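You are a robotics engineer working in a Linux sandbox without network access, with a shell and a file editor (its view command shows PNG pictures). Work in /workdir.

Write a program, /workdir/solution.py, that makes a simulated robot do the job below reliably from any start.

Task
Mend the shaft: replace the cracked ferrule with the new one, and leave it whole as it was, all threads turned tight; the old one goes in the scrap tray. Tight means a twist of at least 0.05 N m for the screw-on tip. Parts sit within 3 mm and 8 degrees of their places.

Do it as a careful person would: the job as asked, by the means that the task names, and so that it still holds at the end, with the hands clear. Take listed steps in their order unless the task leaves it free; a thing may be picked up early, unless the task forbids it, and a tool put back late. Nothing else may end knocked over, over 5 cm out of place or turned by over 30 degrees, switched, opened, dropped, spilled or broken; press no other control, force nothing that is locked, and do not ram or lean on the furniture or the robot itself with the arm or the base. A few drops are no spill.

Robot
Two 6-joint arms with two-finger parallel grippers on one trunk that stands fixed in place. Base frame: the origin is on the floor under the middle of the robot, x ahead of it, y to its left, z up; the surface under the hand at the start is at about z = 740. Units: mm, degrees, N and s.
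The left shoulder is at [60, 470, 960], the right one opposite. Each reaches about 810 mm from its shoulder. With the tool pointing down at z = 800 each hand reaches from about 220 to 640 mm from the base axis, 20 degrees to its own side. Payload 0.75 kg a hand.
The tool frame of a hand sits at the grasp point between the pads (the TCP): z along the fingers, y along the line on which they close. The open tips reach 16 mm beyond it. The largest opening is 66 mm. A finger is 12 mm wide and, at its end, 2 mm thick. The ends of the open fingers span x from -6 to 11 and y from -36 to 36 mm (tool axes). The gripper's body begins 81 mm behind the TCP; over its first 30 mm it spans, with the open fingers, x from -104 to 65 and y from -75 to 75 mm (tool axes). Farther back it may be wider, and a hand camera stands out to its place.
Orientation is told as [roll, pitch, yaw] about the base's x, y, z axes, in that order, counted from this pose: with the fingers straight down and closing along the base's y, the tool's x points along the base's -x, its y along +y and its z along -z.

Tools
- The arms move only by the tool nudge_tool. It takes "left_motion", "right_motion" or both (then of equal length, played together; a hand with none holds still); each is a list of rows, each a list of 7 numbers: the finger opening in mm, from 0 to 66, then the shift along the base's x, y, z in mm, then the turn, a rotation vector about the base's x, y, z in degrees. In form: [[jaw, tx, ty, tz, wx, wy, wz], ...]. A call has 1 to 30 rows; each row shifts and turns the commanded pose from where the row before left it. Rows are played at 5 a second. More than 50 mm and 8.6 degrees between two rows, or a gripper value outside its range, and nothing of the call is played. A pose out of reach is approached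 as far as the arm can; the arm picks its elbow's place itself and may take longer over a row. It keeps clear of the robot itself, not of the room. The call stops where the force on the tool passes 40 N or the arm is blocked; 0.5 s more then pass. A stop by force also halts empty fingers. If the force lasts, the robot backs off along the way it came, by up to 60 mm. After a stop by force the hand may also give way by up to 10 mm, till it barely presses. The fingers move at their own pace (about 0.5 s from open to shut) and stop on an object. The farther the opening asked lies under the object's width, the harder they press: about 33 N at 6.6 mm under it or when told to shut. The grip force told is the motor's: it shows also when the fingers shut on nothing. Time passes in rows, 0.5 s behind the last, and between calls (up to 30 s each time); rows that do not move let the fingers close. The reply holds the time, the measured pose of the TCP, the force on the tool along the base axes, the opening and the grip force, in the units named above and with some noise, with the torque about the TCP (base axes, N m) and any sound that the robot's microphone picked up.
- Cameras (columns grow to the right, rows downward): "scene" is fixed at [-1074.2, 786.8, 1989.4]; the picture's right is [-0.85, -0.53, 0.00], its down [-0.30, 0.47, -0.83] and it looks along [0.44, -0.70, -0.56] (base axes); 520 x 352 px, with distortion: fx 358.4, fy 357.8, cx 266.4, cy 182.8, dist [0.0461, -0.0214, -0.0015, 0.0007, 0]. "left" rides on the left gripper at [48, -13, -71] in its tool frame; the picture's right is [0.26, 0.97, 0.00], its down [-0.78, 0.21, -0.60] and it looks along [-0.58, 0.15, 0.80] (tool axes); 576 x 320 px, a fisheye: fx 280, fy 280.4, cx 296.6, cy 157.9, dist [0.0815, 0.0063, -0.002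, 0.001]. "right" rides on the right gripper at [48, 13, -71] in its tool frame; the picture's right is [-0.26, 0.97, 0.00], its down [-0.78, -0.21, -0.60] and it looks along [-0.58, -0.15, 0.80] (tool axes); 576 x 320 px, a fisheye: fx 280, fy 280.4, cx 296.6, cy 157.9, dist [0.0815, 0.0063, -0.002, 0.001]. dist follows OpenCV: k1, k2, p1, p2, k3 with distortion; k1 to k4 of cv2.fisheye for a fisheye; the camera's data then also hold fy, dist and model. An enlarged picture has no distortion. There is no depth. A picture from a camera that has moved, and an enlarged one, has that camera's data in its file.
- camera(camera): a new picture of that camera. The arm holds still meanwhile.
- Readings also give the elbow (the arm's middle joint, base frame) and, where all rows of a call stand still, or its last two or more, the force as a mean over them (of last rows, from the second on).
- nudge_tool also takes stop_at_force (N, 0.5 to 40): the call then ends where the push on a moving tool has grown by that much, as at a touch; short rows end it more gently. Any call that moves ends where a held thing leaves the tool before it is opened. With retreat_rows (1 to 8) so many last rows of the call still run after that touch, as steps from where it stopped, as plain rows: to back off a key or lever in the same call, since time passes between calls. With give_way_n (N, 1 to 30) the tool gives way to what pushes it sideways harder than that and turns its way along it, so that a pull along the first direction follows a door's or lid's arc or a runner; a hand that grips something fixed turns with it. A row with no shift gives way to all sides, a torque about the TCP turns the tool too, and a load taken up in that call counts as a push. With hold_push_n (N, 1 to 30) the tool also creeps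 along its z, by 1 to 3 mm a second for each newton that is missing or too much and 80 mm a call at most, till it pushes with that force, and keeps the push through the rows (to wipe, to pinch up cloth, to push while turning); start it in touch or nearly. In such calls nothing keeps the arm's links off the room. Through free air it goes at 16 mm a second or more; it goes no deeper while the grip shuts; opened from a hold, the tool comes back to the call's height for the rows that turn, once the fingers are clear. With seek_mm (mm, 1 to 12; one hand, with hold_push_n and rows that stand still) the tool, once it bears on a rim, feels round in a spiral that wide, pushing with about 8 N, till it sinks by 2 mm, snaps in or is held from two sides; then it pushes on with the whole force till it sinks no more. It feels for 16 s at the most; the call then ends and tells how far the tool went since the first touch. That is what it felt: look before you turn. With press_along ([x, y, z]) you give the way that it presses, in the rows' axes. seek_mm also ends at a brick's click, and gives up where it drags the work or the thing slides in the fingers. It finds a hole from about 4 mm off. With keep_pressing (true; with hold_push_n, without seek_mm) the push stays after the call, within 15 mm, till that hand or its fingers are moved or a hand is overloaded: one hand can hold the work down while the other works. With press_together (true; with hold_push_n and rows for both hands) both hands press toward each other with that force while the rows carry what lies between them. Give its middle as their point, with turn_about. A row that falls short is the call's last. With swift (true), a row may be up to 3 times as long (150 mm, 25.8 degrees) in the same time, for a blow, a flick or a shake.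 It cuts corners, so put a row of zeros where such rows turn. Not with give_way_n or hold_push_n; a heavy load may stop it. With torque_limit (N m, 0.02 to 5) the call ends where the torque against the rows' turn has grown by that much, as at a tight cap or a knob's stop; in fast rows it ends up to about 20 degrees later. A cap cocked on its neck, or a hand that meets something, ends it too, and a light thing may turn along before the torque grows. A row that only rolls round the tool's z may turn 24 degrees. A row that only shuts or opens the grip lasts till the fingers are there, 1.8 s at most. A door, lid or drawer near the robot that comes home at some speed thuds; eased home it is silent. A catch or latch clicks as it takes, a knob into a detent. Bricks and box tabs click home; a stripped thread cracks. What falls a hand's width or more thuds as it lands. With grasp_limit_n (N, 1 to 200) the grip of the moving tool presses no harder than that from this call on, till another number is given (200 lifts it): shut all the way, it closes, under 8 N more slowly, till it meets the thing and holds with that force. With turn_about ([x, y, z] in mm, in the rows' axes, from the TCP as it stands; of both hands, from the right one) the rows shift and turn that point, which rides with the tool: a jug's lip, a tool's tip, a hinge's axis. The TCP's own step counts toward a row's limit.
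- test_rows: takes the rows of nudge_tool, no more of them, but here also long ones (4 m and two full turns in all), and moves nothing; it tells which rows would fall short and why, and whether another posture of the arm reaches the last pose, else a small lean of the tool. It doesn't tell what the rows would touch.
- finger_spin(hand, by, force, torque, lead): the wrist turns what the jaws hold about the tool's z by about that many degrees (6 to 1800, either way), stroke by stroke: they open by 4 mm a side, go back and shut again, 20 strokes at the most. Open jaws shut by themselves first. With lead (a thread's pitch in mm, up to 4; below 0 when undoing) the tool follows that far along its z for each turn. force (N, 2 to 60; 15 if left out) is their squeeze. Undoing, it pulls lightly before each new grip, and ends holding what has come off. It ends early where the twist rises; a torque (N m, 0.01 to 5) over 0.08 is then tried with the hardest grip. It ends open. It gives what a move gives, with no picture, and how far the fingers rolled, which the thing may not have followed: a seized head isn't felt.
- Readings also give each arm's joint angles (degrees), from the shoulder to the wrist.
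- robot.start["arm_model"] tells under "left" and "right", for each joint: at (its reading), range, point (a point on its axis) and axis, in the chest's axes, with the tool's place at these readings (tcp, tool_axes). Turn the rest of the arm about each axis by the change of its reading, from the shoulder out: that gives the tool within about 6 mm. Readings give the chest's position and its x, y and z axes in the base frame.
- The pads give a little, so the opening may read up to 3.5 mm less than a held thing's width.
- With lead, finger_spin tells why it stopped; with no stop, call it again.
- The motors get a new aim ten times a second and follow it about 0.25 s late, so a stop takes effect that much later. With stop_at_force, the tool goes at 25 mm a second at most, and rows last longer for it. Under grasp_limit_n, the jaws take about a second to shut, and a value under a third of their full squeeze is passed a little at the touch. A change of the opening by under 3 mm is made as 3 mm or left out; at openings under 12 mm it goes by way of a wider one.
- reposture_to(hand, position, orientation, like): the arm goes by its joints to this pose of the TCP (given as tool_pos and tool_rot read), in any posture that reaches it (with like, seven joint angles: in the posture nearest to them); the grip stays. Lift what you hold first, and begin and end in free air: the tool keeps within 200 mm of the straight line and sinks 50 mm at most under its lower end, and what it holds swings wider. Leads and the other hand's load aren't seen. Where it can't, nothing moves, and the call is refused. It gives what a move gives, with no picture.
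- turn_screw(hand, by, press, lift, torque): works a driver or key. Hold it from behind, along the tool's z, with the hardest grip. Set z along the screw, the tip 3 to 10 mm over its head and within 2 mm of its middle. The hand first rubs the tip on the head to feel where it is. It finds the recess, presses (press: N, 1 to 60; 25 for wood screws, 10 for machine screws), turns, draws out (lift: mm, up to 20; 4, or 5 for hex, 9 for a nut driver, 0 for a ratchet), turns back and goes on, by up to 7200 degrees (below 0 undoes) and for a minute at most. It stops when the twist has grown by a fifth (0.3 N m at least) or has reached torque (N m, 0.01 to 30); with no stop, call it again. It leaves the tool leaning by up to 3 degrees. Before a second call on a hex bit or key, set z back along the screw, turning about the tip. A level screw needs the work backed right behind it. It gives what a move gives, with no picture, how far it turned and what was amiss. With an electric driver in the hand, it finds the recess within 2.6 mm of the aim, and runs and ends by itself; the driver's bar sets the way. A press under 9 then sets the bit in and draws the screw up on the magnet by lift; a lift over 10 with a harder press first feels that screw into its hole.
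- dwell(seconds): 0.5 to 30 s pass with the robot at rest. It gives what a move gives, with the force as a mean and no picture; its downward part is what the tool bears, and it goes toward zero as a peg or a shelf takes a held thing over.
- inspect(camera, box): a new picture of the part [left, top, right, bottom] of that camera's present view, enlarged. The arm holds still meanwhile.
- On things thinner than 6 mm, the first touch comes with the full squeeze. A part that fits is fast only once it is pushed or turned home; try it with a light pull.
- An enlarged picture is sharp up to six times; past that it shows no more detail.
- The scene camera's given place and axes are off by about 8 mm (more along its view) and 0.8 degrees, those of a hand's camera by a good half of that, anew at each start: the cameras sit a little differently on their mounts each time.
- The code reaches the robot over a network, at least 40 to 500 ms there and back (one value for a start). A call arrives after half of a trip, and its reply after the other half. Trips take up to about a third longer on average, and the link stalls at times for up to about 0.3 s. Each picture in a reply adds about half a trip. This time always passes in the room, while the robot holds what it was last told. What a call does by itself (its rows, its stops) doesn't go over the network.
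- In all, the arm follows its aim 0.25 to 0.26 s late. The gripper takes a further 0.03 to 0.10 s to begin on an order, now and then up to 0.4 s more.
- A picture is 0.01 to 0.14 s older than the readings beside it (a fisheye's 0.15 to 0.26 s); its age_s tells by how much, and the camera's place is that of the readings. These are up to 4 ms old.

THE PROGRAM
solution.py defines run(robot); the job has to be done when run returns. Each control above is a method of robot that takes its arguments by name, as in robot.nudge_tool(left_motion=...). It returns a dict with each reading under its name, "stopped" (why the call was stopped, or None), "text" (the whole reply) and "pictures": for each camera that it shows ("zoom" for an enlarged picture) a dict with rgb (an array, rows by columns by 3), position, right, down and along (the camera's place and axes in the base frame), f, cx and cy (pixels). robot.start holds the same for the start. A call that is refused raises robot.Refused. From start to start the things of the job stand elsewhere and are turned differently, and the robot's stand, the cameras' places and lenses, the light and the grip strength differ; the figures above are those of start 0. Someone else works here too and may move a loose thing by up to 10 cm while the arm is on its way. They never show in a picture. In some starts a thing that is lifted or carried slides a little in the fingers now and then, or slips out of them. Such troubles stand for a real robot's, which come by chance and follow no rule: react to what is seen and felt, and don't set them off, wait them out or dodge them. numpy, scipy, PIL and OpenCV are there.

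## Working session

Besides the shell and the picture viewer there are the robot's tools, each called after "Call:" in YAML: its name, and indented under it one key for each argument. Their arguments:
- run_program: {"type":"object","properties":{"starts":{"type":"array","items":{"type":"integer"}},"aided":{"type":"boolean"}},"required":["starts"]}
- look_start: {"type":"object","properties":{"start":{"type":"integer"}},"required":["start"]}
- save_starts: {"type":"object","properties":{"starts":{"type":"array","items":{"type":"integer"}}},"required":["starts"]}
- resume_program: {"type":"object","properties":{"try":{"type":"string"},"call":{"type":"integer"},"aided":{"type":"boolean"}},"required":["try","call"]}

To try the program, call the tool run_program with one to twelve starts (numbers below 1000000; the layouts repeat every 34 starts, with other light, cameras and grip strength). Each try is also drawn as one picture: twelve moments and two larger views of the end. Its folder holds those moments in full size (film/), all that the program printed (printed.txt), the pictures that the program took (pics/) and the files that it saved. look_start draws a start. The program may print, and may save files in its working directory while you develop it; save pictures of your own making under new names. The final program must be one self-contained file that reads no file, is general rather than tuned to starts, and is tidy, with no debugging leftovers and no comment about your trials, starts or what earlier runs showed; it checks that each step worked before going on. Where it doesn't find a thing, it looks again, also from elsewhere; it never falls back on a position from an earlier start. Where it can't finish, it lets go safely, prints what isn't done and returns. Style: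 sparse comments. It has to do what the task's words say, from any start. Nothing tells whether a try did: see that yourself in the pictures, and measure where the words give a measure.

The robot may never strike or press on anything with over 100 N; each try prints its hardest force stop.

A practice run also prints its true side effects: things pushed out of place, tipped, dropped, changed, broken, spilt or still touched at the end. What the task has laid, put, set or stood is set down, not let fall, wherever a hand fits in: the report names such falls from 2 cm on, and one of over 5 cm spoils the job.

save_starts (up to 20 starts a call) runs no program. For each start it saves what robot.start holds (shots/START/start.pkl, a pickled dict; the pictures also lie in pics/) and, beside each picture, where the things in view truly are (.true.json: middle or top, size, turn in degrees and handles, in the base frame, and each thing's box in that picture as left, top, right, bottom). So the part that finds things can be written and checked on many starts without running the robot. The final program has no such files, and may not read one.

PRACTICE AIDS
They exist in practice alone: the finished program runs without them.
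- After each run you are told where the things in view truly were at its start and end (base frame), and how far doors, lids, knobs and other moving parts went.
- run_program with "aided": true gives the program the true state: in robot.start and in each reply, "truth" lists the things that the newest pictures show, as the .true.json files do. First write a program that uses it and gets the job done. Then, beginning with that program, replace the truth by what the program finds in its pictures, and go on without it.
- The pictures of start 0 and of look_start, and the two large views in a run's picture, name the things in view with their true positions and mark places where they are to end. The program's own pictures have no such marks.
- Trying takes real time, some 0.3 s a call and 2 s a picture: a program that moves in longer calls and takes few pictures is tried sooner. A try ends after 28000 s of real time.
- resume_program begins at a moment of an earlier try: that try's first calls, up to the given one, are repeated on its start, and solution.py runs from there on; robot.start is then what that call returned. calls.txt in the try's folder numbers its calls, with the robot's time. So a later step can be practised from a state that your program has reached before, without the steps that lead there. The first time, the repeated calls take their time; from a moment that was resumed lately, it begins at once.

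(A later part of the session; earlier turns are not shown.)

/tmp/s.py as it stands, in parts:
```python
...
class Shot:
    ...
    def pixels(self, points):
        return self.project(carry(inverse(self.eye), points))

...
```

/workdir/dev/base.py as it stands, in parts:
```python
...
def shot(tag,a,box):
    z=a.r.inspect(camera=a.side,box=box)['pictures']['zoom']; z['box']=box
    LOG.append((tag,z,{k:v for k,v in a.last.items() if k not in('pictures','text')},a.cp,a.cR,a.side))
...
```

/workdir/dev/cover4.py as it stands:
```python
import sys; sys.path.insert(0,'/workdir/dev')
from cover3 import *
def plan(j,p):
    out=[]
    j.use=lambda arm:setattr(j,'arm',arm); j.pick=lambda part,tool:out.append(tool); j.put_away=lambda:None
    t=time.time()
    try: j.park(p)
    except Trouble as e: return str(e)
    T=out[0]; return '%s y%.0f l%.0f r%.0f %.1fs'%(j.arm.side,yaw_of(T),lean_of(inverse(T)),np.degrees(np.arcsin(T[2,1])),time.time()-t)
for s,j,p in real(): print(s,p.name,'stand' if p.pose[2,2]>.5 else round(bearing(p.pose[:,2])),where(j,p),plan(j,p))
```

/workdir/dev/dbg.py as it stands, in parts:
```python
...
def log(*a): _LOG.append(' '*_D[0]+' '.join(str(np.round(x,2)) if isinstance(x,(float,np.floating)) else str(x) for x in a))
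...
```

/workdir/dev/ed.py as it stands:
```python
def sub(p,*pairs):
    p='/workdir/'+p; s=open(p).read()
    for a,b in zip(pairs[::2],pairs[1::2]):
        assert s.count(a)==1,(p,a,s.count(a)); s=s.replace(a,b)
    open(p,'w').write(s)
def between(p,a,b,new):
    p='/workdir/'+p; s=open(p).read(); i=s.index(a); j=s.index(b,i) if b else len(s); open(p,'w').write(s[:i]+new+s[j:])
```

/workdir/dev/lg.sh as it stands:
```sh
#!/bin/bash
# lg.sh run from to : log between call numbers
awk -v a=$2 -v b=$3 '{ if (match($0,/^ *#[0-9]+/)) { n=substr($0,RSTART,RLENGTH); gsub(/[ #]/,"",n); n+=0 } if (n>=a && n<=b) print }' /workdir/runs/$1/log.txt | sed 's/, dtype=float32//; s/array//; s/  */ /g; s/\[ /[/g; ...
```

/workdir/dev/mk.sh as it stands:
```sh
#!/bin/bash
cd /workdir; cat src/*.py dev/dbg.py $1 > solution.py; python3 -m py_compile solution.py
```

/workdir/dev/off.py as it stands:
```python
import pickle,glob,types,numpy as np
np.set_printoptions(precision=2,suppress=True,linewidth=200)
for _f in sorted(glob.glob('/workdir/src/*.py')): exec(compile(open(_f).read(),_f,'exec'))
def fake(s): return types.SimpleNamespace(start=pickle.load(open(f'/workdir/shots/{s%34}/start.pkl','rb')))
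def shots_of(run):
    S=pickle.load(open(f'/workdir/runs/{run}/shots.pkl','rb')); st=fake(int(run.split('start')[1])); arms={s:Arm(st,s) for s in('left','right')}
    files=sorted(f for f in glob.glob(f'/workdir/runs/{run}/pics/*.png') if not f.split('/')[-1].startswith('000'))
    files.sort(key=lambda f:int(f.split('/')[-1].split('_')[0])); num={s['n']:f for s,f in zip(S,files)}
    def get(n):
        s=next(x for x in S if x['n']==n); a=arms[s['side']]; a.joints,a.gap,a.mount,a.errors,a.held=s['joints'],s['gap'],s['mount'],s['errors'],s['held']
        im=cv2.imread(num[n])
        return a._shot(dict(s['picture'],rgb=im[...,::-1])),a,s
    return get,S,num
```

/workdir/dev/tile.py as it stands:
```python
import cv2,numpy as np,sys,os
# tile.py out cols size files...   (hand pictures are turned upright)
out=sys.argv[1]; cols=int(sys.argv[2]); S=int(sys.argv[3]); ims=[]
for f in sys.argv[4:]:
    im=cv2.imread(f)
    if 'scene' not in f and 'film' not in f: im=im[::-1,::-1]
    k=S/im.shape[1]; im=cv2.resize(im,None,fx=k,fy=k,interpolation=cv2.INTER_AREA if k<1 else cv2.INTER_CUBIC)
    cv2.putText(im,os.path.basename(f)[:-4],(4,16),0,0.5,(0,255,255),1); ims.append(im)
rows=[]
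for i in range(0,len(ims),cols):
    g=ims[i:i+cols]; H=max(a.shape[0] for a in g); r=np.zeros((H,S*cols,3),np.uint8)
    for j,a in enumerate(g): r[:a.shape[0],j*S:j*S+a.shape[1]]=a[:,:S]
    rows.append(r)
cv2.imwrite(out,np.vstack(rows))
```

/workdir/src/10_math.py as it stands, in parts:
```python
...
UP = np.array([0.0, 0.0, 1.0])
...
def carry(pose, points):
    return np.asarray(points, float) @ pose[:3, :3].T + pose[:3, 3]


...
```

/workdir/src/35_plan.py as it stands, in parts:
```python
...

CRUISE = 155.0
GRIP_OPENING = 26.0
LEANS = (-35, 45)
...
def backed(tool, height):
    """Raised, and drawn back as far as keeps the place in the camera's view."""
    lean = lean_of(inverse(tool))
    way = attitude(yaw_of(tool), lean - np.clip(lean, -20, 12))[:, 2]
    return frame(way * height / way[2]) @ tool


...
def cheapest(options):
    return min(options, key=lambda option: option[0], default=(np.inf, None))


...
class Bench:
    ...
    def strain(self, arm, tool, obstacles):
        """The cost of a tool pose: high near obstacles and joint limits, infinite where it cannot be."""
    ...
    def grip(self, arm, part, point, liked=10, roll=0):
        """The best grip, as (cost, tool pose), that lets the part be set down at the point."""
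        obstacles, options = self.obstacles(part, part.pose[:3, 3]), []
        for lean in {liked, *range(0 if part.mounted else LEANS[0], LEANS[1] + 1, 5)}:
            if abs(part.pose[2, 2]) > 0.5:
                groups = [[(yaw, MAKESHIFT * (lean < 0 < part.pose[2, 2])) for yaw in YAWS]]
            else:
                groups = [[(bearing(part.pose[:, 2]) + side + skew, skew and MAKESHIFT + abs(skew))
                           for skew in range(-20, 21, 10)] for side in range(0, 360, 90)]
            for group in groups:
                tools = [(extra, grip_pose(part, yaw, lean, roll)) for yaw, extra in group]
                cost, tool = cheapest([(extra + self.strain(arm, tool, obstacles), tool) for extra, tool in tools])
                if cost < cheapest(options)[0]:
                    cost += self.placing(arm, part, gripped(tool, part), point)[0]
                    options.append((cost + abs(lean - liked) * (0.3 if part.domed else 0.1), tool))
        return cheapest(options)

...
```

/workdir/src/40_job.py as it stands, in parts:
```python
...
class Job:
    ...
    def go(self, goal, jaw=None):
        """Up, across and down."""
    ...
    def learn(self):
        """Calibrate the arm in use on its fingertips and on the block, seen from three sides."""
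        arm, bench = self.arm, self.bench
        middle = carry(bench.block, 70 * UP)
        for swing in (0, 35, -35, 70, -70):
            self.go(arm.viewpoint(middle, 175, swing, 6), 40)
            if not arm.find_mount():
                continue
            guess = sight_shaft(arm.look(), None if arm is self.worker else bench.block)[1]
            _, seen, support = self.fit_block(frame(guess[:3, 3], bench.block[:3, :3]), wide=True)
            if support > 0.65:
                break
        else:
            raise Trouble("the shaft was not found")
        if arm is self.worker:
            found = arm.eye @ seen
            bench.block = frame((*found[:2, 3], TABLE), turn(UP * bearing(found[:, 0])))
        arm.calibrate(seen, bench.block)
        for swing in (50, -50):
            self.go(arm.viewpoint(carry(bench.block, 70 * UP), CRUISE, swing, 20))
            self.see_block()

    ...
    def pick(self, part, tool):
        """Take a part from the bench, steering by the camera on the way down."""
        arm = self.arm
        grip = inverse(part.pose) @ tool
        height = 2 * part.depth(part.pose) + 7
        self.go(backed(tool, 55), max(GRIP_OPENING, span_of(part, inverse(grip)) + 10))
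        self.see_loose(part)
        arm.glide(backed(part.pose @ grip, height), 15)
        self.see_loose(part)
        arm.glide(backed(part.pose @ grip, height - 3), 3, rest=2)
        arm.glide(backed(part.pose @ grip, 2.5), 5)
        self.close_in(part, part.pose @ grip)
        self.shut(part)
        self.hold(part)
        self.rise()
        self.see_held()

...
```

```bash
cd /workdir && dev/lg.sh 037_start19 510 527 | cut -c1-150; python3 - <<'EOF'
import sys; sys.path.insert(0,'/workdir/dev')
from off import *
import os
get,S,num=shots_of('037_start14'); a=num[431]
get,S,num=shots_of('037_start19'); k=[n for n in num if 505<n<=526]
os.system('python3 dev/tile.py /tmp/a.png 3 420 %s runs/037_start14/v432_block.jpg %s'%(a,' '.join(num[n] for n in k[-4:])))
EOF
```

```text
 #510 872s l [-40.41 48.32 10.18] y-0 l45.4 F [-1.6 -1.4 4.9] M [0.03, 0.07, 0.0] g 24.8 0.0 
 #511 873s l [-40.73 48.66 9.76] y-1 l45.3 F [-0.5 -2.4 8.1] M [0.21, -0.05, 0.02] g 24.5 0.1 
 #512 874s l [-40.27 48.67 9.95] y-0 l45.2 F [-1.4 -0.7 5.5] M [0.09, 0.08, 0.02] g 24.8 0.0 
 #513 875s l [-40.37 49.01 9.76] y-0 l45.2 F [0.9 -3.6 5.4] M [0.05, 0.1, 0.0] g 24.5 0.0 
 #514 877s l [-40.37 49.36 9.54] y-0 l45.1 F [0.7 -2.8 6.4] M [0.13, -0.04, -0.02] g 24.5 0.1 
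 #515 878s l [-40.28 49.46 9.55] y-1 l45.1 F [-2.1 -1.7 7.6] M [0.16, -0.01, 0.09] g 24.8 0.1 
 #516 879s l [-39.96 49.5 9.59] y-0 l45.3 F [-1.3 -2. 8.6] M [0.14, 0.04, 0.04] g 24.8 0.0 
 #517 880s l [-39.86 49.7 9.59] y-0 l45.3 F [-1.3 -1.6 8.5] M [0.14, 0.05, 0.08] g 24.8 0.0 
 #518 882s l [-39.65 50.02 9.49] y-0 l45.3 F [-2.7 -1.2 8.8] M [0.16, 0.04, 0.05] g 24.8 0.1 
 #519 883s l [-39.61 50.49 9.3] y-0 l44.9 F [0.8 -2.1 8.7] M [0.1, 0.09, -0.09] g 24.5 0.1 
 #520 884s l [-39.39 50.33 9.23] y-0 l45.0 F [-2.8 -1.6 9.3] M [0.18, 0.01, 0.1] g 24.8 0.0 
 #521 885s l [-39.2 50.6 9.27] y0 l45.2 F [-0.1 -2.7 7.7] M [0.22, -0.02, 0.05] g 24.8 0.1 
 #522 887s l [-39.26 50.65 9.15] y-0 l45.1 F [0.2 -4.1 8.2] M [0.19, -0.02, 0.04] g 24.5 0.1 
 #523 888s l [-39.48 50.98 9.04] y-1 l45.1 F [1.3 -3.9 8.2] M [0.13, 0.04, 0.01] g 24.5 0.0 
 #524 889s l [-39.71 54.95 6.84] y0 l44.7 F [1.19 -3.57 6.92] M [0.0, -0.08, -0.07] g 12.2 18.3 
 HOLD [3.48 -0. 13.7] -135.29
 #525 892s l [-38.32 65.84 144.36] y2 l43.6 F [0. -0.2 -2.7] M [-0.01, -0.06, -0.02] g 12.2 18.4 
 HELD #526 0.6 [3.33 0.11 13.73] -135.21 tilt 178.64 ERR [0.47 -0.34 0.71] tilt 179 yaw -62.0
 > put_away
 > is_bare [366.5 108. 740.] (-0.04, -0.03) 18
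 #527 894s l [-38.05 70.69 149.63] y3 l43.0 F [-0.3 -0.8 -2.3] M [-0.06, -0.02, -0.06] g 12.2 17.9 
```

View /tmp/a.png

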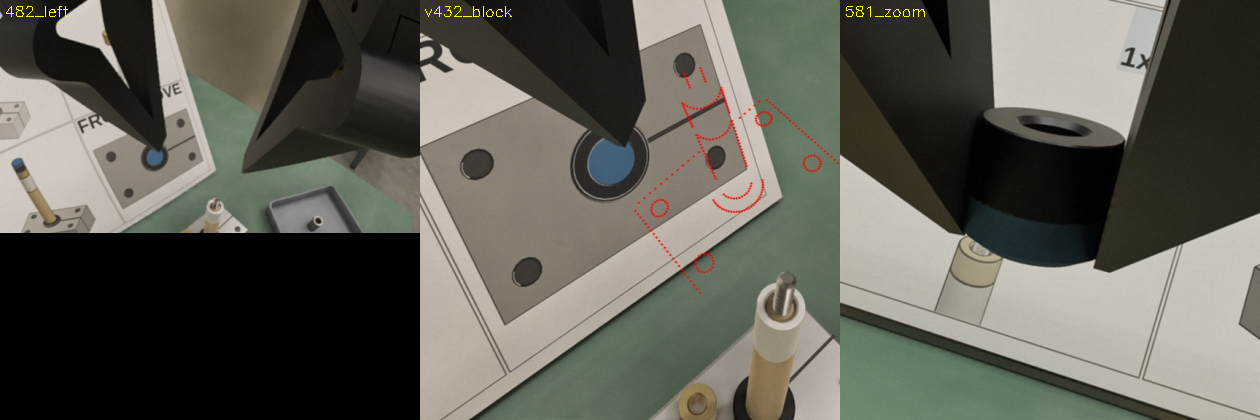

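```bash
cd /workdir && python3 - <<'EOF'
import sys,re,glob; sys.path.insert(0,'/workdir/dev')
from off import *
for f in sorted(glob.glob('/workdir/runs/03[0-7]_*/log.txt')):
    T=open(f).read(); run=f.split('/')[-2]
    segs=T.split('> learn')[1:]; out=[]
    get,S,num=shots_of(run)
    for sg in segs:
        ms=re.findall(r'BLOCK #(\d+) wide ([\d.]+)',sg[:sg.index('BLOCK',sg.index('wide')+5)+40] if 0 else '\n'.join(sg.split('\n')[:8]))
        n=int(ms[0][0])-1; shot,a,s=get(n); later=[x for x in S if x['side']==a.side and x['n']>n+8][0]; a.errors=later['errors']; shot.eye=a.eye
        px=shot.pixels(carry(later['block'],[(0,0,25),(0,0,120)])).astype(int)
        out.append('%s %s %s'%(a.side[0],[m[1] for m in ms],px.ravel()))
    if len(segs)>1 or px[0,1]>290 or px[0,1]<255 or len(ms)>1: print(run,out)
EOF
```

```text
030_start1 ["l ['0.94'] [285  29 287  83]"]
030_start10 ["l ['0.94'] [272  22 250  67]"]
030_start11 ["r ['0.9'] [307  13 322  54]", "l ['0.96'] [282  24 264  81]"]
030_start12 ["l ['0.95'] [270  22 244  68]"]
030_start13 ["l ['0.92'] [299  35 300  93]", "r ['0.99'] [297  15 313  80]"]
030_start2 ["r ['0.96'] [312  28 323  84]"]
030_start3 ["l ['0.91'] [290  23 295  75]"]
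030_start4 ["l ['0.95'] [295  26 303  76]"]
030_start5 ["l ['0.92'] [282  18 253  64]"]
030_start9 ["r ['0.94'] [325  25 350  84]"]
031_start14 ["r ['0.97'] [327  22 360  69]"]
031_start15 ["r ['0.91'] [328  33 351  87]", "l ['0.96'] [302   3 288  67]"]
031_start16 ["l ['0.93'] [269  31 254  88]"]
031_start18 ["r ['0.91'] [339  39 359  94]"]
031_start20 ["l ['0.93'] [263  32 250  93]"]
031_start21 ["l ['0.96'] [301  39 290  97]"]
031_start23 ["r ['0.96'] [297  28 297  86]"]
031_start24 ["l ['0.91'] [277  30 262  80]"]
031_start26 ["l ['0.82'] [305  21 299  61]"]
031_start8 ["r ['0.96'] [318  28 332  88]"]
032_start22 ["l ['0.94'] [277  28 253  80]"]
032_start25 ["r ['0.92'] [318  16 340  50]", "l ['0.84'] [270   6 240  87]"]
032_start27 ["l ['0.82'] [278  25 267  70]", "r ['0.91'] [315  24 334 111]"]
032_start28 ["l ['0.93'] [266  42 253  97]"]
032_start29 ["l ['0.92'] [272  26 257  79]"]
032_start30 ["r ['0.94'] [314  31 328  85]", "l ['0.27', '0.98'] [297  15 275  77]"]
032_start31 ["l ['0.94'] [281  41 276 100]"]
032_start32 ["r ['0.93'] [293  24 303  71]", "l ['0.6', '0.96'] [268  11 253  79]"]
033_start14 ["r ['0.96'] [328  21 362  68]", "l ['0.18', '0.89'] [289  -6 276  53]"]
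033_start19 ["l ['0.95'] [292  34 290  86]"]
033_start21 ["l ['0.95'] [300  39 288  96]"]
033_start3 ["l ['0.91'] [290  24 296  76]"]
033_start33 ["r ['0.97'] [318  34 337  91]"]
033_start7 ["l ['0.82'] [297  29 296  86]"]
034_start1 ["l ['0.91'] [285  28 288  82]", "r ['0.99'] [312  37 321 111]"]
034_start11 ["r ['0.91'] [307  12 323  52]", "l ['0.96'] [283  24 265  81]"]
034_start23 ["r ['0.96'] [299  30 298  90]", "l ['0.9'] [310  14 299  81]"]
035_start14 ["r ['0.96'] [328  22 362  69]"]
035_start19 ["l ['0.96'] [293  32 291  84]"]
035_start21 ["l ['0.96'] [301  39 290  96]"]
035_start3 ["l ['0.92'] [289  25 294  76]", "r ['0.93'] [315  47 324 110]"]
035_start33 ["r ['0.97'] [318  34 336  90]"]
035_start5 ["l ['0.93'] [281  20 252  67]", "r ['0.91'] [303   0 321  69]"]
036_start23 ["r ['0.97'] [297  28 297  86]"]
037_start14 ["r ['0.96'] [328  23 362  70]", "l ['0.19', '0.89'] [291  -4 278  54]"]
037_start19 ["l ['0.96'] [292  34 290  85]"]
037_start21 ["l ['0.96'] [300  39 287  96]"]
037_start33 ["r ['0.97'] [318  33 337  89]", "l ['0.84'] [305   5 286  66]"]
```

```bash
cd /workdir && cat > /tmp/e.py <<'EOF'
import sys; sys.path.insert(0,'/workdir/dev')
from ed import *
sub('src/40_job.py',"middle = carry(bench.block, 70 * UP)","middle = carry(bench.block, 42 * UP)",
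"self.go(backed(tool, 55),","self.go(backed(tool, APPROACH),")
sub('src/35_plan.py',"CRUISE = 155.0\n","CRUISE, APPROACH = 155.0, 55.0\n",
'''                if cost < cheapest(options)[0]:
''','''                if cost < cheapest(options)[0] and self.strain(arm, backed(tool, APPROACH), obstacles) < np.inf:
''')
EOF
python3 /tmp/e.py; awk 'length>120' src/*.py; python3 dev/cover4.py; dev/mk.sh
```

```text
3 collar stand blk   3 tray  71 leaf 139 no hand can get at the collar
19 collar stand blk   6 tray   0 leaf 132 no hand can get at the collar
33 tip stand blk  15 tray  72 leaf 110 right y163 l10 r-12 1.3s
14 tip stand blk  35 tray 144 leaf   9 left y11 l20 r-11 1.1s
21 new ferrule -8 blk  57 tray  56 leaf  64 left y-98 l35 r0 4.7s
14 collar stand blk  10 tray  96 leaf  28 right y-165 l-0 r-12 1.2s
21 collar 119 blk   3 tray  58 leaf 115 right y7 l-10 r12 1.4s
19 collar stand blk  64 tray  23 leaf  85 left y-15 l35 r0 0.8s
33 collar 49 blk 142 tray 186 leaf  10 right y49 l40 r0 1.4s
19 tip 106 blk 116 tray  18 leaf  40 left y-74 l45 r0 1.4s
```

Call:
run_program:
  starts: [102,108,109,119,121,127,129,132,133,134,135,130]

```text
start 102: the program ran to its end; ended at 796 s after 353 calls; force stops 0; side effects: none; picture: runs/038_start102/film.png
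truly, at the start (base frame, mm): new ferrule middle [288.0, 162.0, 759.0], turned 49.0 degrees; brass collar middle [428.0, 5.0, 844.0], turned -90.0 degrees; cracked ferrule middle [428.0, 5.0, 830.0], turned -90.0 degrees; scrap top [363.0, -125.0, 744.0], turned -48.0 degrees; tip parts board middle [322.0, 110.0, 747.0], turned -99.0 degrees; scrap tray middle [363.0, -125.0, 752.0], turned -48.0 degrees; ferrule leaflet middle [628.0, 43.0, 873.0], turned -85.0 degrees; green tip tin middle [388.0, 400.0, 749.0], turned -90.0 degrees; card box right front ear middle [311.0, 502.0, 741.0], turned to -0.0 degrees (shut 90.0, open 0.0)
truly, at the end (base frame, mm): new ferrule middle [293.0, 95.0, 759.0], turned 47.0 degrees; brass collar middle [290.0, 1.0, 744.0], turned -135.0 degrees; screw-on tip middle [436.0, 112.0, 746.0], turned -136.0 degrees; cracked ferrule middle [366.0, -131.0, 754.0], turned -90.0 degrees; scrap top [363.0, -125.0, 744.0], turned -48.0 degrees; card box right front ear middle [311.0, 502.0, 741.0], turned to -0.0 degrees (shut 90.0, open 0.0); green tip tin middle [388.0, 400.0, 749.0], turned -90.0 degrees; card box right side middle [402.0, 502.0, 741.0], turned to 0.0 degrees (shut 90.0, open 0.0); card box wall top middle [288.0, 610.0, 741.0], turned to -0.0 degrees (shut 90.0, open 0.0); card box inner wall middle [264.0, 610.0, 741.0], turned to 0.0 degrees (shut 90.0, open 0.0); card box front wall middle [313.0, 610.0, 741.0], turned to -0.0 degrees (shut 90.0, open 0.0); card box middle [402.0, 610.0, 741.0], turned -90.0 degrees; card box right back ear middle [489.0, 502.0, 741.0], turned to 0.0 degrees (shut 90.0, open 0.0); card box back wall middle [490.0, 610.0, 741.0], turned to -0.0 degrees (shut 90.0, open 0.0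); scrap tray middle [363.0, -125.0, 752.0], turned -48.0 degrees; card box right lid wing middle [575.0, 512.0, 741.0], turned to 0.0 degrees (shut 90.0, open 0.0)
truly, parts that move: card box right front ear turns from 90 (shut) to 0 (open) degrees: -0 at the start, -0 to -0 on the way, -0 at the end; card box right side turns from 90 (shut) to 0 (open) degrees: 0 at the start, 0 to 0 on the way, 0 at the end; card box right back ear turns from 90 (shut) to 0 (open) degrees: 0 at the start, 0 to 0 on the way, 0 at the end; card box right lid wing turns from 90 (shut) to 0 (open) degrees: 0 at the start, 0 to 0 on the way, 0 at the end; card box back wall turns from 90 (shut) to 0 (open) degrees: -0 at the start, -0 to -0 on the way, -0 at the end; card box lid turns from 90 (shut) to 0 (open) degrees: -0 at the start, -0 to -0 on the way, -0 at the end; card box lid flap turns from 90 (shut) to 0 (open) degrees: 0 at the start, 0 to 0 on the way, 0 at the end; card box wall top turns from 90 (shut) to 0 (open) degrees: -0 at the start, -0 to -0 on the way, -0 at the end
#245 trouble: the new ferrule is no longer where it was
#261 trouble: the new ferrule is no longer where it was
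#282 trouble: something is in the left arm's way
#304 trouble: something is in the left arm's way
#326 trouble: something is in the left arm's way
#350 trouble: something is in the left arm's way
Stopped: something is in the left arm's way. Not done: fit the new ferrule, fit the collar, screw the tip on tight, check the scrap tray.
calls 353 sim 795.6 cpu 74

start 108: the program ran to its end; ended at 673 s after 434 calls; force stops 0; side effects: none; picture: runs/038_start108/film.png
truly, at the start (base frame, mm): new ferrule middle [374.0, 100.0, 750.0], turned 44.0 degrees; brass collar middle [428.0, 105.0, 844.0], turned -90.0 degrees; screw-on tip middle [428.0, 105.0, 854.0], turned -90.0 degrees; cracked ferrule middle [428.0, 105.0, 830.0], turned -90.0 degrees; scrap top [343.0, -21.0, 744.0], turned -83.0 degrees; scrap tray middle [343.0, -21.0, 752.0], turned -83.0 degrees; tip parts board middle [354.0, 243.0, 747.0], turned -90.0 degrees
truly, at the end (base frame, mm): new ferrule middle [428.0, 105.0, 830.0], turned -4.0 degrees; brass collar middle [428.0, 105.0, 844.0], turned -92.0 degrees; screw-on tip middle [428.0, 105.0, 854.0], turned 91.0 degrees; cracked ferrule middle [344.0, -25.0, 754.0], turned -62.0 degrees; scrap top [343.0, -21.0, 744.0], turned -83.0 degrees; green tip tin middle [388.0, 500.0, 749.0], turned -90.0 degrees; tip parts board middle [354.0, 243.0, 747.0], turned -90.0 degrees; card box right front ear middle [311.0, 602.0, 741.0], turned to -0.0 degrees (shut 90.0, open 0.0); card box right side middle [401.0, 602.0, 741.0], turned to 0.0 degrees (shut 90.0, open 0.0); card box right back ear middle [489.0, 602.0, 741.0], turned to 0.0 degrees (shut 90.0, open 0.0); card box inner wall middle [264.0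, 710.0, 741.0], turned to 0.0 degrees (shut 90.0, open 0.0); card box wall top middle [288.0, 710.0, 741.0], turned to -0.0 degrees (shut 90.0, open 0.0); card box front wall middle [313.0, 710.0, 741.0], turned to -0.0 degrees (shut 90.0, open 0.0)
truly, parts that move: card box right back ear turns from 90 (shut) to 0 (open) degrees: 0 at the start, 0 to 0 on the way, 0 at the end; card box right side turns from 90 (shut) to 0 (open) degrees: 0 at the start, 0 to 0 on the way, 0 at the end; card box right lid wing turns from 90 (shut) to 0 (open) degrees: 0 at the start, 0 to 0 on the way, 0 at the end; card box right front ear turns from 90 (shut) to 0 (open) degrees: -0 at the start, -0 to -0 on the way, -0 at the end; card box inner wall turns from 90 (shut) to 0 (open) degrees: 0 at the start, 0 to 0 on the way, 0 at the end; card box wall top turns from 90 (shut) to 0 (open) degrees: -0 at the start, -0 to -0 on the way, -0 at the end; card box front wall turns from 90 (shut) to 0 (open) degrees: -0 at the start, -0 to -0 on the way, -0 at the end
#111 trouble: the tip slipped out of the fingers
The shaft is mended and the cracked ferrule is in the scrap tray.
calls 434 sim 672.8 cpu 22

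start 109: the program ran to its end; ended at 623 s after 404 calls; force stops 0; side effects: none; picture: runs/038_start109/film.png
truly, at the start (base frame, mm): brass collar middle [428.0, 155.0, 844.0], turned -90.0 degrees; screw-on tip middle [428.0, 155.0, 854.0], turned -90.0 degrees; cracked ferrule middle [428.0, 155.0, 830.0], turned -90.0 degrees; scrap top [483.0, -3.0, 744.0], turned -108.0 degrees; scrap tray middle [483.0, -3.0, 752.0], turned -108.0 degrees; tip parts board middle [462.0, 321.0, 747.0], turned -77.0 degrees; ferrule leaflet middle [661.0, 262.0, 873.0], turned -90.0 degrees; green tip tin middle [388.0, 550.0, 749.0], turned -90.0 degrees
truly, at the end (base frame, mm): new ferrule middle [428.0, 155.0, 830.0], turned -172.0 degrees; brass collar middle [428.0, 155.0, 844.0], turned -91.0 degrees; screw-on tip middle [428.0, 155.0, 854.0], turned 110.0 degrees; cracked ferrule middle [491.0, -6.0, 754.0], turned -149.0 degrees; scrap top [483.0, -3.0, 744.0], turned -108.0 degrees; green tip tin middle [388.0, 550.0, 749.0], turned -90.0 degrees; tip parts board middle [462.0, 321.0, 747.0], turned -77.0 degrees; card box right front ear middle [311.0, 652.0, 741.0], turned to -0.0 degrees (shut 90.0, open 0.0); card box right side middle [401.0, 652.0, 741.0], turned to 0.0 degrees (shut 90.0, open 0.0)
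truly, parts that move: card box right front ear turns from 90 (shut) to 0 (open) degrees: -0 at the start, -0 to -0 on the way, -0 at the end; card box right side turns from 90 (shut) to 0 (open) degrees: 0 at the start, 0 to 0 on the way, 0 at the end; card box right back ear turns from 90 (shut) to 0 (open) degrees: 0 at the start, 0 to 0 on the way, 0 at the end
The shaft is mended and the cracked ferrule is in the scrap tray.
calls 404 sim 622.6 cpu 19

start 119: the program ran to its end; ended at 818 s after 475 calls; force stops 0; side effects: none; picture: runs/038_start119/film.png
truly, at the start (base frame, mm): new ferrule middle [337.0, 195.0, 750.0], turned 20.0 degrees; cracked ferrule middle [428.0, -45.0, 830.0], turned -90.0 degrees; scrap top [314.0, -171.0, 744.0], turned -72.0 degrees; scrap tray middle [314.0, -171.0, 752.0], turned -72.0 degrees; tip parts board middle [347.0, 114.0, 747.0], turned -80.0 degrees; ferrule leaflet middle [622.0, 27.0, 873.0], turned -98.0 degrees; green tip tin middle [388.0, 350.0, 749.0], turned -90.0 degrees; card box right front ear middle [311.0, 452.0, 741.0], turned to -0.0 degrees (shut 90.0, open 0.0)
truly, at the end (base frame, mm): new ferrule middle [428.0, -45.0, 830.0], turned -59.0 degrees; brass collar middle [428.0, -45.0, 844.0], turned -90.0 degrees; screw-on tip middle [428.0, -45.0, 854.0], turned -7.0 degrees; cracked ferrule middle [317.0, -173.0, 754.0], turned -105.0 degrees; scrap top [314.0, -171.0, 744.0], turned -72.0 degrees; green tip tin middle [388.0, 350.0, 749.0], turned -90.0 degrees; scrap tray middle [314.0, -171.0, 752.0], turned -72.0 degrees
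truly, parts that move: card box right front ear turns from 90 (shut) to 0 (open) degrees: -0 at the start, -0 to -0 on the way, -0 at the end; card box right side turns from 90 (shut) to 0 (open) degrees: 0 at the start, 0 to 0 on the way, 0 at the end; card box right back ear turns from 90 (shut) to 0 (open) degrees: 0 at the start, 0 to 0 on the way, 0 at the end; card box wall top turns from 90 (shut) to 0 (open) degrees: -0 at the start, -0 to -0 on the way, -0 at the end; card box inner wall turns from 90 (shut) to 0 (open) degrees: 0 at the start, 0 to 0 on the way, 0 at the end; card box front wall turns from 90 (shut) to 0 (open) degrees: -0 at the start, -0 to -0 on the way, -0 at the end; card box left front ear turns from 90 (shut) to 0 (open) degrees: -0 at the start, -0 to -0 on the way, -0 at the end; card box back wall turns from 90 (shut) to 0 (open) degrees: -0 at the start, -0 to -0 on the way, -0 at the end
The shaft is mended and the cracked ferrule is in the scrap tray.
calls 475 sim 817.6 cpu 24

start 121: the program ran to its end; ended at 639 s after 406 calls; force stops 0; side effects: none; picture: runs/038_start121/film.png
truly, at the start (base frame, mm): new ferrule middle [306.0, 60.0, 750.0], turned -54.0 degrees; scrap top [559.0, 50.0, 744.0], turned -93.0 degrees; tip parts board middle [443.0, 244.0, 747.0], turned -80.0 degrees; green tip tin middle [438.0, 500.0, 749.0], turned -90.0 degrees; scrap tray middle [559.0, 50.0, 752.0], turned -93.0 degrees
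truly, at the end (base frame, mm): new ferrule middle [478.0, 105.0, 830.0], turned -41.0 degrees; screw-on tip middle [478.0, 105.0, 854.0], turned 123.0 degrees; cracked ferrule middle [566.0, 48.0, 754.0], turned -105.0 degrees; scrap top [559.0, 50.0, 744.0], turned -93.0 degrees; green tip tin middle [438.0, 500.0, 749.0], turned -90.0 degrees; card box right front ear middle [361.0, 602.0, 741.0], turned to -0.0 degrees (shut 90.0, open 0.0); tip parts board middle [443.0, 244.0, 747.0], turned -80.0 degrees; card box right side middle [451.0, 602.0, 741.0], turned to 0.0 degrees (shut 90.0, open 0.0); card box inner wall middle [314.0, 710.0, 741.0], turned to 0.0 degrees (shut 90.0, open 0.0); card box wall top middle [338.0, 710.0, 741.0], turned to -0.0 degrees (shut 90.0, open 0.0); card box front wall middle [363.0, 710.0, 741.0], turned to -0.0 degrees (shut 90.0, open 0.0); card box right back ear middle [539.0, 602.0, 741.0], turned to 0.0 degrees (shut 90.0, open 0.0)
truly, parts that move: card box right front ear turns from 90 (shut) to 0 (open) degrees: -0 at the start, -0 to -0 on the way, -0 at the end; card box right side turns from 90 (shut) to 0 (open) degrees: 0 at the start, 0 to 0 on the way, 0 at the end; card box inner wall turns from 90 (shut) to 0 (open) degrees: 0 at the start, 0 to 0 on the way, 0 at the end; card box wall top turns from 90 (shut) to 0 (open) degrees: -0 at the start, -0 to -0 on the way, -0 at the end; card box front wall turns from 90 (shut) to 0 (open) degrees: -0 at the start, -0 to -0 on the way, -0 at the end; card box right back ear turns from 90 (shut) to 0 (open) degrees: 0 at the start, 0 to 0 on the way, 0 at the end
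The shaft is mended and the cracked ferrule is in the scrap tray.
calls 406 sim 638.7 cpu 20

start 127: the program ran to its end; ended at 816 s after 434 calls; force stops 1, the hardest at 40 N; side effects: none; picture: runs/038_start127/film.png
truly, at the start (base frame, mm): brass collar middle [428.0, -145.0, 844.0], turned -90.0 degrees; screw-on tip middle [428.0, -145.0, 854.0], turned -90.0 degrees; cracked ferrule middle [428.0, -145.0, 830.0], turned -90.0 degrees; scrap top [322.0, -209.0, 744.0], turned -102.0 degrees; tip parts board middle [399.0, 28.0, 747.0], turned -112.0 degrees; scrap tray middle [322.0, -209.0, 752.0], turned -102.0 degrees; ferrule leaflet middle [604.0, -155.0, 873.0], turned -90.0 degrees; green tip tin middle [388.0, 250.0, 749.0], turned -90.0 degrees; card box right front ear middle [311.0, 352.0, 741.0], turned to -0.0 degrees (shut 90.0, open 0.0); card box right side middle [401.0, 352.0, 741.0], turned to 0.0 degrees (shut 90.0, open 0.0)
truly, at the end (base frame, mm): new ferrule middle [428.0, -145.0, 830.0], turned 151.0 degrees; brass collar middle [428.0, -145.0, 844.0], turned -92.0 degrees; screw-on tip middle [428.0, -145.0, 854.0], turned 134.0 degrees; cracked ferrule middle [324.0, -213.0, 754.0], turned 30.0 degrees; scrap top [323.0, -209.0, 744.0], turned -102.0 degrees; card box wall top middle [288.0, 460.0, 741.0], turned to -0.0 degrees (shut 90.0, open 0.0); card box inner wall middle [264.0, 460.0, 741.0], turned to 0.0 degrees (shut 90.0, open 0.0); card box front wall middle [313.0, 460.0, 741.0], turned to -0.0 degrees (shut 90.0, open 0.0); card box right front ear middle [311.0, 352.0, 741.0], turned to -0.0 degrees (shut 90.0, open 0.0); card box middle [401.0, 460.0, 741.0], turned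 -90.0 degrees; card box right side middle [401.0, 352.0, 741.0], turned to 0.0 degrees (shut 90.0, open 0.0); card box left front ear middle [311.0, 568.0, 741.0], turned to -0.0 degrees (shut 90.0, open 0.0); green tip tin middle [388.0, 250.0, 749.0], turned -90.0 degrees; card box left side middle [402.0, 568.0, 741.0], turned to 0.0 degrees (shut 90.0, open 0.0); scrap tray middle [323.0, -209.0, 752.0], turned -102.0 degrees; card box back wall middle [490.0, 460.0, 741.0], turned to -0.0 degrees (shut 90.0, open 0.0)
truly, parts that move: card box right front ear turns from 90 (shut) to 0 (open) degrees: -0 at the start, -0 to -0 on the way, -0 at the end; card box right side turns from 90 (shut) to 0 (open) degrees: 0 at the start, 0 to 0 on the way, 0 at the end; card box right back ear turns from 90 (shut) to 0 (open) degrees: 0 at the start, 0 to 0 on the way, 0 at the end; card box front wall turns from 90 (shut) to 0 (open) degrees: -0 at the start, -0 to -0 on the way, -0 at the end; card box wall top turns from 90 (shut) to 0 (open) degrees: -0 at the start, -0 to -0 on the way, -0 at the end; card box inner wall turns from 90 (shut) to 0 (open) degrees: 0 at the start, 0 to 0 on the way, 0 at the end; card box right lid wing turns from 90 (shut) to 0 (open) degrees: 0 at the start, 0 to 0 on the way, 0 at the end; card box back wall turns from 90 (shut) to 0 (open) degrees: -0 at the start, -0 to -0 on the way, -0 at the end
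#302 trouble: the right arm stopped: stopped in row 4 (right hand): the force on the tool passed its limit at 40 N (the readings are from after the stop); the commanded pose is now the measured one
The shaft is mended and the cracked ferrule is in the scrap tray.
calls 434 sim 815.7 cpu 21

start 129: the program ran to its end; ended at 628 s after 411 calls; force stops 0; side effects: none; picture: runs/038_start129/film.png
truly, at the start (base frame, mm): new ferrule middle [333.0, 34.0, 750.0], turned 7.0 degrees; scrap top [473.0, -62.0, 744.0], turned -95.0 degrees; tip parts board middle [450.0, 289.0, 747.0], turned -51.0 degrees; scrap tray middle [473.0, -62.0, 752.0], turned -95.0 degrees; ferrule leaflet middle [686.0, 132.0, 873.0], turned -95.0 degrees; green tip tin middle [438.0, 500.0, 749.0], turned -90.0 degrees
truly, at the end (base frame, mm): new ferrule middle [478.0, 105.0, 830.0], turned 7.0 degrees; brass collar middle [478.0, 104.0, 844.0], turned -90.0 degrees; screw-on tip middle [478.0, 105.0, 854.0], turned 118.0 degrees; cracked ferrule middle [475.0, -69.0, 754.0], turned -60.0 degrees; scrap top [472.0, -62.0, 744.0], turned -95.0 degrees; green tip tin middle [438.0, 500.0, 749.0], turned -90.0 degrees; card box right front ear middle [361.0, 602.0, 741.0], turned to -0.0 degrees (shut 90.0, open 0.0); tip parts board middle [450.0, 289.0, 747.0], turned -51.0 degrees; card box right side middle [452.0, 602.0, 741.0], turned to 0.0 degrees (shut 90.0, open 0.0); card box inner wall middle [314.0, 710.0, 741.0], turned to 0.0 degrees (shut 90.0, open 0.0); card box wall top middle [338.0, 710.0, 741.0], turned to -0.0 degrees (shut 90.0, open 0.0); card box front wall middle [363.0, 710.0, 741.0], turned to -0.0 degrees (shut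 90.0, open 0.0); card box right back ear middle [539.0, 602.0, 741.0], turned to 0.0 degrees (shut 90.0, open 0.0)
truly, parts that move: card box right front ear turns from 90 (shut) to 0 (open) degrees: -0 at the start, -0 to -0 on the way, -0 at the end; card box right side turns from 90 (shut) to 0 (open) degrees: 0 at the start, 0 to 0 on the way, 0 at the end; card box inner wall turns from 90 (shut) to 0 (open) degrees: 0 at the start, 0 to 0 on the way, 0 at the end; card box wall top turns from 90 (shut) to 0 (open) degrees: -0 at the start, -0 to -0 on the way, -0 at the end; card box front wall turns from 90 (shut) to 0 (open) degrees: -0 at the start, -0 to -0 on the way, -0 at the end; card box right back ear turns from 90 (shut) to 0 (open) degrees: 0 at the start, 0 to 0 on the way, 0 at the end
The shaft is mended and the cracked ferrule is in the scrap tray.
calls 411 sim 627.8 cpu 19

start 132: the program ran to its end; ended at 736 s after 471 calls; force stops 0; side effects: none; picture: runs/038_start132/film.png
truly, at the start (base frame, mm): new ferrule middle [320.0, 65.0, 747.0], turned -97.0 degrees; brass collar middle [428.0, -45.0, 844.0], turned -90.0 degrees; screw-on tip middle [428.0, -45.0, 854.0], turned -90.0 degrees; cracked ferrule middle [428.0, -45.0, 830.0], turned -90.0 degrees; scrap top [360.0, -119.0, 744.0], turned 27.0 degrees; tip parts board middle [423.0, 134.0, 747.0], turned -101.0 degrees; green tip tin middle [388.0, 350.0, 749.0], turned -90.0 degrees; scrap tray middle [360.0, -119.0, 752.0], turned 27.0 degrees; card box right front ear middle [311.0, 452.0, 741.0], turned to -0.0 degrees (shut 90.0, open 0.0); card box right side middle [401.0, 452.0, 741.0], turned to 0.0 degrees (shut 90.0, open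 0.0); card box right back ear middle [489.0, 452.0, 741.0], turned to 0.0 degrees (shut 90.0, open 0.0)
truly, at the end (base frame, mm): new ferrule middle [428.0, -45.0, 830.0], turned 13.0 degrees; brass collar middle [428.0, -45.0, 844.0], turned -106.0 degrees; screw-on tip middle [428.0, -45.0, 854.0], turned 120.0 degrees; cracked ferrule middle [359.0, -120.0, 754.0], turned -29.0 degrees; scrap top [360.0, -119.0, 744.0], turned 27.0 degrees; card box right side middle [401.0, 452.0, 741.0], turned to 0.0 degrees (shut 90.0, open 0.0); card box front wall middle [313.0, 560.0, 741.0], turned to -0.0 degrees (shut 90.0, open 0.0); card box middle [402.0, 560.0, 741.0], turned -90.0 degrees; card box back wall middle [490.0, 560.0, 741.0], turned to -0.0 degrees (shut 90.0, open 0.0); card box left side middle [402.0, 668.0, 741.0], turned to 0.0 degrees (shut 90.0, open 0.0); scrap tray middle [360.0, -119.0, 752.0], turned 27.0 degrees
truly, parts that move: card box right front ear turns from 90 (shut) to 0 (open) degrees: -0 at the start, -0 to -0 on the way, -0 at the end; card box right side turns from 90 (shut) to 0 (open) degrees: 0 at the start, 0 to 0 on the way, 0 at the end; card box right back ear turns from 90 (shut) to 0 (open) degrees: 0 at the start, 0 to 0 on the way, 0 at the end; card box wall top turns from 90 (shut) to 0 (open) degrees: -0 at the start, -0 to -0 on the way, -0 at the end; card box inner wall turns from 90 (shut) to 0 (open) degrees: 0 at the start, 0 to 0 on the way, 0 at the end; card box front wall turns from 90 (shut) to 0 (open) degrees: -0 at the start, -0 to -0 on the way, -0 at the end; card box left front ear turns from 90 (shut) to 0 (open) degrees: -0 at the start, -0 to -0 on the way, -0 at the end; card box back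 wall turns from 90 (shut) to 0 (open) degrees: -0 at the start, -0 to -0 on the way, -0 at the end
#109 trouble: the tip slipped out of the fingers
The shaft is mended and the cracked ferrule is in the scrap tray.
calls 471 sim 736.0 cpu 37

start 133: the program ran to its end; ended at 753 s after 443 calls; force stops 0; side effects: none; picture: runs/038_start133/film.png
truly, at the start (base frame, mm): new ferrule middle [475.0, -5.0, 750.0], turned -95.0 degrees; screw-on tip middle [478.0, 105.0, 854.0], turned -90.0 degrees; cracked ferrule middle [478.0, 105.0, 830.0], turned -90.0 degrees; scrap top [353.0, 11.0, 744.0], turned -77.0 degrees; scrap tray middle [353.0, 11.0, 752.0], turned -77.0 degrees; tip parts board middle [416.0, 243.0, 747.0], turned -64.0 degrees; ferrule leaflet middle [662.0, 95.0, 873.0], turned -91.0 degrees
truly, at the end (base frame, mm): new ferrule middle [478.0, 105.0, 830.0], turned -126.0 degrees; brass collar middle [478.0, 105.0, 844.0], turned -167.0 degrees; screw-on tip middle [478.0, 105.0, 854.0], turned 117.0 degrees; cracked ferrule middle [356.0, 12.0, 754.0], turned -30.0 degrees; scrap top [353.0, 11.0, 744.0], turned -77.0 degrees; card box right front ear middle [361.0, 602.0, 741.0], turned to -0.0 degrees (shut 90.0, open 0.0); tip parts board middle [416.0, 243.0, 747.0], turned -64.0 degrees; card box right side middle [451.0, 602.0, 741.0], turned to 0.0 degrees (shut 90.0, open 0.0); card box inner wall middle [314.0, 710.0, 741.0], turned to 0.0 degrees (shut 90.0, open 0.0); card box wall top middle [338.0, 710.0, 741.0], turned to -0.0 degrees (shut 90.0, open 0.0); card box front wall middle [363.0, 710.0, 741.0], turned to -0.0 degrees (shut 90.0, open 0.0); card box right back ear middle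 [539.0, 602.0, 741.0], turned to 0.0 degrees (shut 90.0, open 0.0)
truly, parts that move: card box right front ear turns from 90 (shut) to 0 (open) degrees: -0 at the start, -0 to -0 on the way, -0 at the end; card box right side turns from 90 (shut) to 0 (open) degrees: 0 at the start, 0 to 0 on the way, 0 at the end; card box inner wall turns from 90 (shut) to 0 (open) degrees: 0 at the start, 0 to 0 on the way, 0 at the end; card box wall top turns from 90 (shut) to 0 (open) degrees: -0 at the start, -0 to -0 on the way, -0 at the end; card box front wall turns from 90 (shut) to 0 (open) degrees: -0 at the start, -0 to -0 on the way, -0 at the end; card box right back ear turns from 90 (shut) to 0 (open) degrees: 0 at the start, 0 to 0 on the way, 0 at the end
#234 trouble: the collar is no longer where it was
The shaft is mended and the cracked ferrule is in the scrap tray.
calls 443 sim 753.3 cpu 23

start 134: the program ran to its end; ended at 699 s after 407 calls; force stops 0; side effects: none; picture: runs/038_start134/film.png
truly, at the start (base frame, mm): new ferrule middle [365.0, 84.0, 759.0], turned -58.0 degrees; screw-on tip middle [428.0, -45.0, 854.0], turned -90.0 degrees; cracked ferrule middle [428.0, -45.0, 830.0], turned -90.0 degrees; scrap top [311.0, -143.0, 744.0], turned 90.0 degrees; tip parts board middle [381.0, 135.0, 747.0], turned -94.0 degrees; scrap tray middle [311.0, -143.0, 752.0], turned 90.0 degrees; ferrule leaflet middle [621.0, 21.0, 873.0], turned -88.0 degrees; green tip tin middle [388.0, 350.0, 749.0], turned -90.0 degrees
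truly, at the end (base frame, mm): new ferrule middle [428.0, -45.0, 830.0], turned -75.0 degrees; brass collar middle [428.0, -45.0, 844.0], turned -89.0 degrees; screw-on tip middle [428.0, -45.0, 854.0], turned 114.0 degrees; cracked ferrule middle [310.0, -147.0, 754.0], turned -134.0 degrees; scrap top [311.0, -143.0, 744.0], turned 90.0 degrees; card box right front ear middle [311.0, 452.0, 741.0], turned to -0.0 degrees (shut 90.0, open 0.0); green tip tin middle [388.0, 350.0, 749.0], turned -90.0 degrees; card box right side middle [401.0, 452.0, 741.0], turned to 0.0 degrees (shut 90.0, open 0.0); card box wall top middle [288.0, 560.0, 741.0], turned to -0.0 degrees (shut 90.0, open 0.0); card box inner wall middle [264.0, 560.0, 741.0], turned to 0.0 degrees (shut 90.0, open 0.0); card box front wall middle [313.0, 560.0, 741.0], turned to -0.0 degrees (shut 90.0, open 0.0); card box middle [402.0, 560.0, 741.0], turned -90.0 degrees; card box right back ear middle [489.0, 452.0, 741.0], turned to 0.0 degrees (shut 90.0, open 0.0); card box left front ear middle [311.0, 668.0, 741.0], turned to -0.0 degrees (shut 90.0, open 0.0); card box back wall middle [490.0, 560.0, 741.0], turned to -0.0 degrees (shut 90.0, open 0.0); scrap tray middle [311.0, -143.0, 752.0], turned 90.0 degrees
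truly, parts that move: card box right front ear turns from 90 (shut) to 0 (open) degrees: -0 at the start, -0 to -0 on the way, -0 at the end; card box right side turns from 90 (shut) to 0 (open) degrees: 0 at the start, 0 to 0 on the way, 0 at the end; card box right back ear turns from 90 (shut) to 0 (open) degrees: 0 at the start, 0 to 0 on the way, 0 at the end; card box wall top turns from 90 (shut) to 0 (open) degrees: -0 at the start, -0 to -0 on the way, -0 at the end; card box inner wall turns from 90 (shut) to 0 (open) degrees: 0 at the start, 0 to 0 on the way, 0 at the end; card box front wall turns from 90 (shut) to 0 (open) degrees: -0 at the start, -0 to -0 on the way, -0 at the end; card box left front ear turns from 90 (shut) to 0 (open) degrees: -0 at the start, -0 to -0 on the way, -0 at the end; card box back wall turns from 90 (shut) to 0 (open) degrees: -0 at the start, -0 to -0 on the way, -0 at the end
The shaft is mended and the cracked ferrule is in the scrap tray.
calls 407 sim 699.0 cpu 19

start 135: the program ran to its end; ended at 1081 s after 545 calls; force stops 0; side effects: none; picture: runs/038_start135/film.png
truly, at the start (base frame, mm): new ferrule middle [432.0, 77.0, 759.0], turned -54.0 degrees; brass collar middle [428.0, -45.0, 844.0], turned -90.0 degrees; screw-on tip middle [428.0, -45.0, 854.0], turned -90.0 degrees; cracked ferrule middle [428.0, -45.0, 830.0], turned -90.0 degrees; scrap top [338.0, -46.0, 744.0], turned -165.0 degrees; scrap tray middle [338.0, -46.0, 752.0], turned -165.0 degrees; tip parts board middle [388.0, 127.0, 747.0], turned -96.0 degrees; ferrule leaflet middle [701.0, -12.0, 873.0], turned -83.0 degrees; green tip tin middle [388.0, 350.0, 749.0], turned -90.0 degrees
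truly, at the end (base frame, mm): new ferrule middle [428.0, -45.0, 830.0], turned -71.0 degrees; brass collar middle [428.0, -45.0, 844.0], turned -92.0 degrees; screw-on tip middle [428.0, -45.0, 854.0], turned -2.0 degrees; cracked ferrule middle [340.0, -47.0, 754.0], turned -75.0 degrees; scrap top [338.0, -46.0, 744.0], turned -165.0 degrees; card box right front ear middle [311.0, 452.0, 741.0], turned to -0.0 degrees (shut 90.0, open 0.0); green tip tin middle [388.0, 350.0, 749.0], turned -90.0 degrees; card box right side middle [401.0, 452.0, 741.0], turned to 0.0 degrees (shut 90.0, open 0.0); card box inner wall middle [264.0, 560.0, 741.0], turned to 0.0 degrees (shut 90.0, open 0.0); card box wall top middle [288.0, 560.0, 741.0], turned to -0.0 degrees (shut 90.0, open 0.0); card box front wall middle [313.0, 560.0, 741.0], turned to -0.0 degrees (shut 90.0, open 0.0); card box middle [401.0, 560.0, 741.0], turned -90.0 degrees; card box right back ear middle [489.0, 452.0, 741.0], turned to 0.0 degrees (shut 90.0, open 0.0); card box left front ear middle [311.0, 668.0, 741.0], turned to -0.0 degrees (shut 90.0, open 0.0); card box back wall middle [490.0, 560.0, 741.0], turned to -0.0 degrees (shut 90.0, open 0.0); card box left side middle [401.0, 668.0, 741.0], turned to 0.0 degrees (shut 90.0, open 0.0)
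truly, parts that move: card box right front ear turns from 90 (shut) to 0 (open) degrees: -0 at the start, -0 to -0 on the way, -0 at the end; card box right side turns from 90 (shut) to 0 (open) degrees: 0 at the start, 0 to 0 on the way, 0 at the end; card box right back ear turns from 90 (shut) to 0 (open) degrees: 0 at the start, 0 to 0 on the way, 0 at the end; card box wall top turns from 90 (shut) to 0 (open) degrees: -0 at the start, -0 to -0 on the way, -0 at the end; card box inner wall turns from 90 (shut) to 0 (open) degrees: 0 at the start, 0 to 0 on the way, 0 at the end; card box front wall turns from 90 (shut) to 0 (open) degrees: -0 at the start, -0 to -0 on the way, -0 at the end; card box left front ear turns from 90 (shut) to 0 (open) degrees: -0 at the start, -0 to -0 on the way, -0 at the end; card box back wall turns from 90 (shut) to 0 (open) degrees: -0 at the start, -0 to -0 on the way, -0 at the end
The shaft is mended and the cracked ferrule is in the scrap tray.
calls 545 sim 1080.5 cpu 23

start 130: the program ran to its end; ended at 736 s after 421 calls; force stops 0; side effects: none; picture: runs/038_start130/film.png
truly, at the start (base frame, mm): new ferrule middle [516.0, 213.0, 750.0], turned -177.0 degrees; scrap top [469.0, -88.0, 744.0], turned -88.0 degrees; scrap tray middle [469.0, -88.0, 752.0], turned -88.0 degrees; tip parts board middle [339.0, 232.0, 747.0], turned -90.0 degrees; green tip tin middle [388.0, 450.0, 749.0], turned -90.0 degrees; ferrule leaflet middle [699.0, 82.0, 873.0], turned -83.0 degrees
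truly, at the end (base frame, mm): new ferrule middle [428.0, 55.0, 830.0], turned 167.0 degrees; brass collar middle [429.0, 55.0, 844.0], turned -76.0 degrees; screw-on tip middle [428.0, 55.0, 854.0], turned 112.0 degrees; cracked ferrule middle [477.0, -92.0, 754.0], turned -61.0 degrees; scrap top [470.0, -88.0, 744.0], turned -88.0 degrees; green tip tin middle [388.0, 450.0, 749.0], turned -90.0 degrees; card box right front ear middle [311.0, 552.0, 741.0], turned to -0.0 degrees (shut 90.0, open 0.0); card box right side middle [401.0, 552.0, 741.0], turned to 0.0 degrees (shut 90.0, open 0.0); tip parts board middle [339.0, 232.0, 747.0], turned -90.0 degrees; card box wall top middle [288.0, 660.0, 741.0], turned to -0.0 degrees (shut 90.0, open 0.0); card box front wall middle [313.0, 660.0, 741.0], turned to -0.0 degrees (shut 90.0, open 0.0); card box right back ear middle [489.0, 552.0, 741.0], turned to 0.0 degrees (shut 90.0, open 0.0); card box inner wall middle [264.0, 660.0, 741.0], turned to 0.0 degrees (shut 90.0, open 0.0); card box middle [401.0, 660.0, 741.0], turned -90.0 degrees; card box back wall middle [490.0, 660.0, 741.0], turned to -0.0 degrees (shut 90.0, open 0.0); card box right lid wing middle [575.0, 562.0, 741.0], turned to 0.0 degrees (shut 90.0, open 0.0)
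truly, parts that move: card box right front ear turns from 90 (shut) to 0 (open) degrees: -0 at the start, -0 to -0 on the way, -0 at the end; card box right side turns from 90 (shut) to 0 (open) degrees: 0 at the start, 0 to 0 on the way, 0 at the end; card box right back ear turns from 90 (shut) to 0 (open) degrees: 0 at the start, 0 to 0 on the way, 0 at the end; card box right lid wing turns from 90 (shut) to 0 (open) degrees: 0 at the start, 0 to 0 on the way, 0 at the end; card box back wall turns from 90 (shut) to 0 (open) degrees: -0 at the start, -0 to -0 on the way, -0 at the end; card box wall top turns from 90 (shut) to 0 (open) degrees: -0 at the start, -0 to -0 on the way, -0 at the end; card box front wall turns from 90 (shut) to 0 (open) degrees: -0 at the start, -0 to -0 on the way, -0 at the end; card box inner wall turns from 90 (shut) to 0 (open) degrees: 0 at the start, 0 to 0 on the way, 0 at the end
The shaft is mended and the cracked ferrule is in the scrap tray.
calls 421 sim 735.8 cpu 19
```

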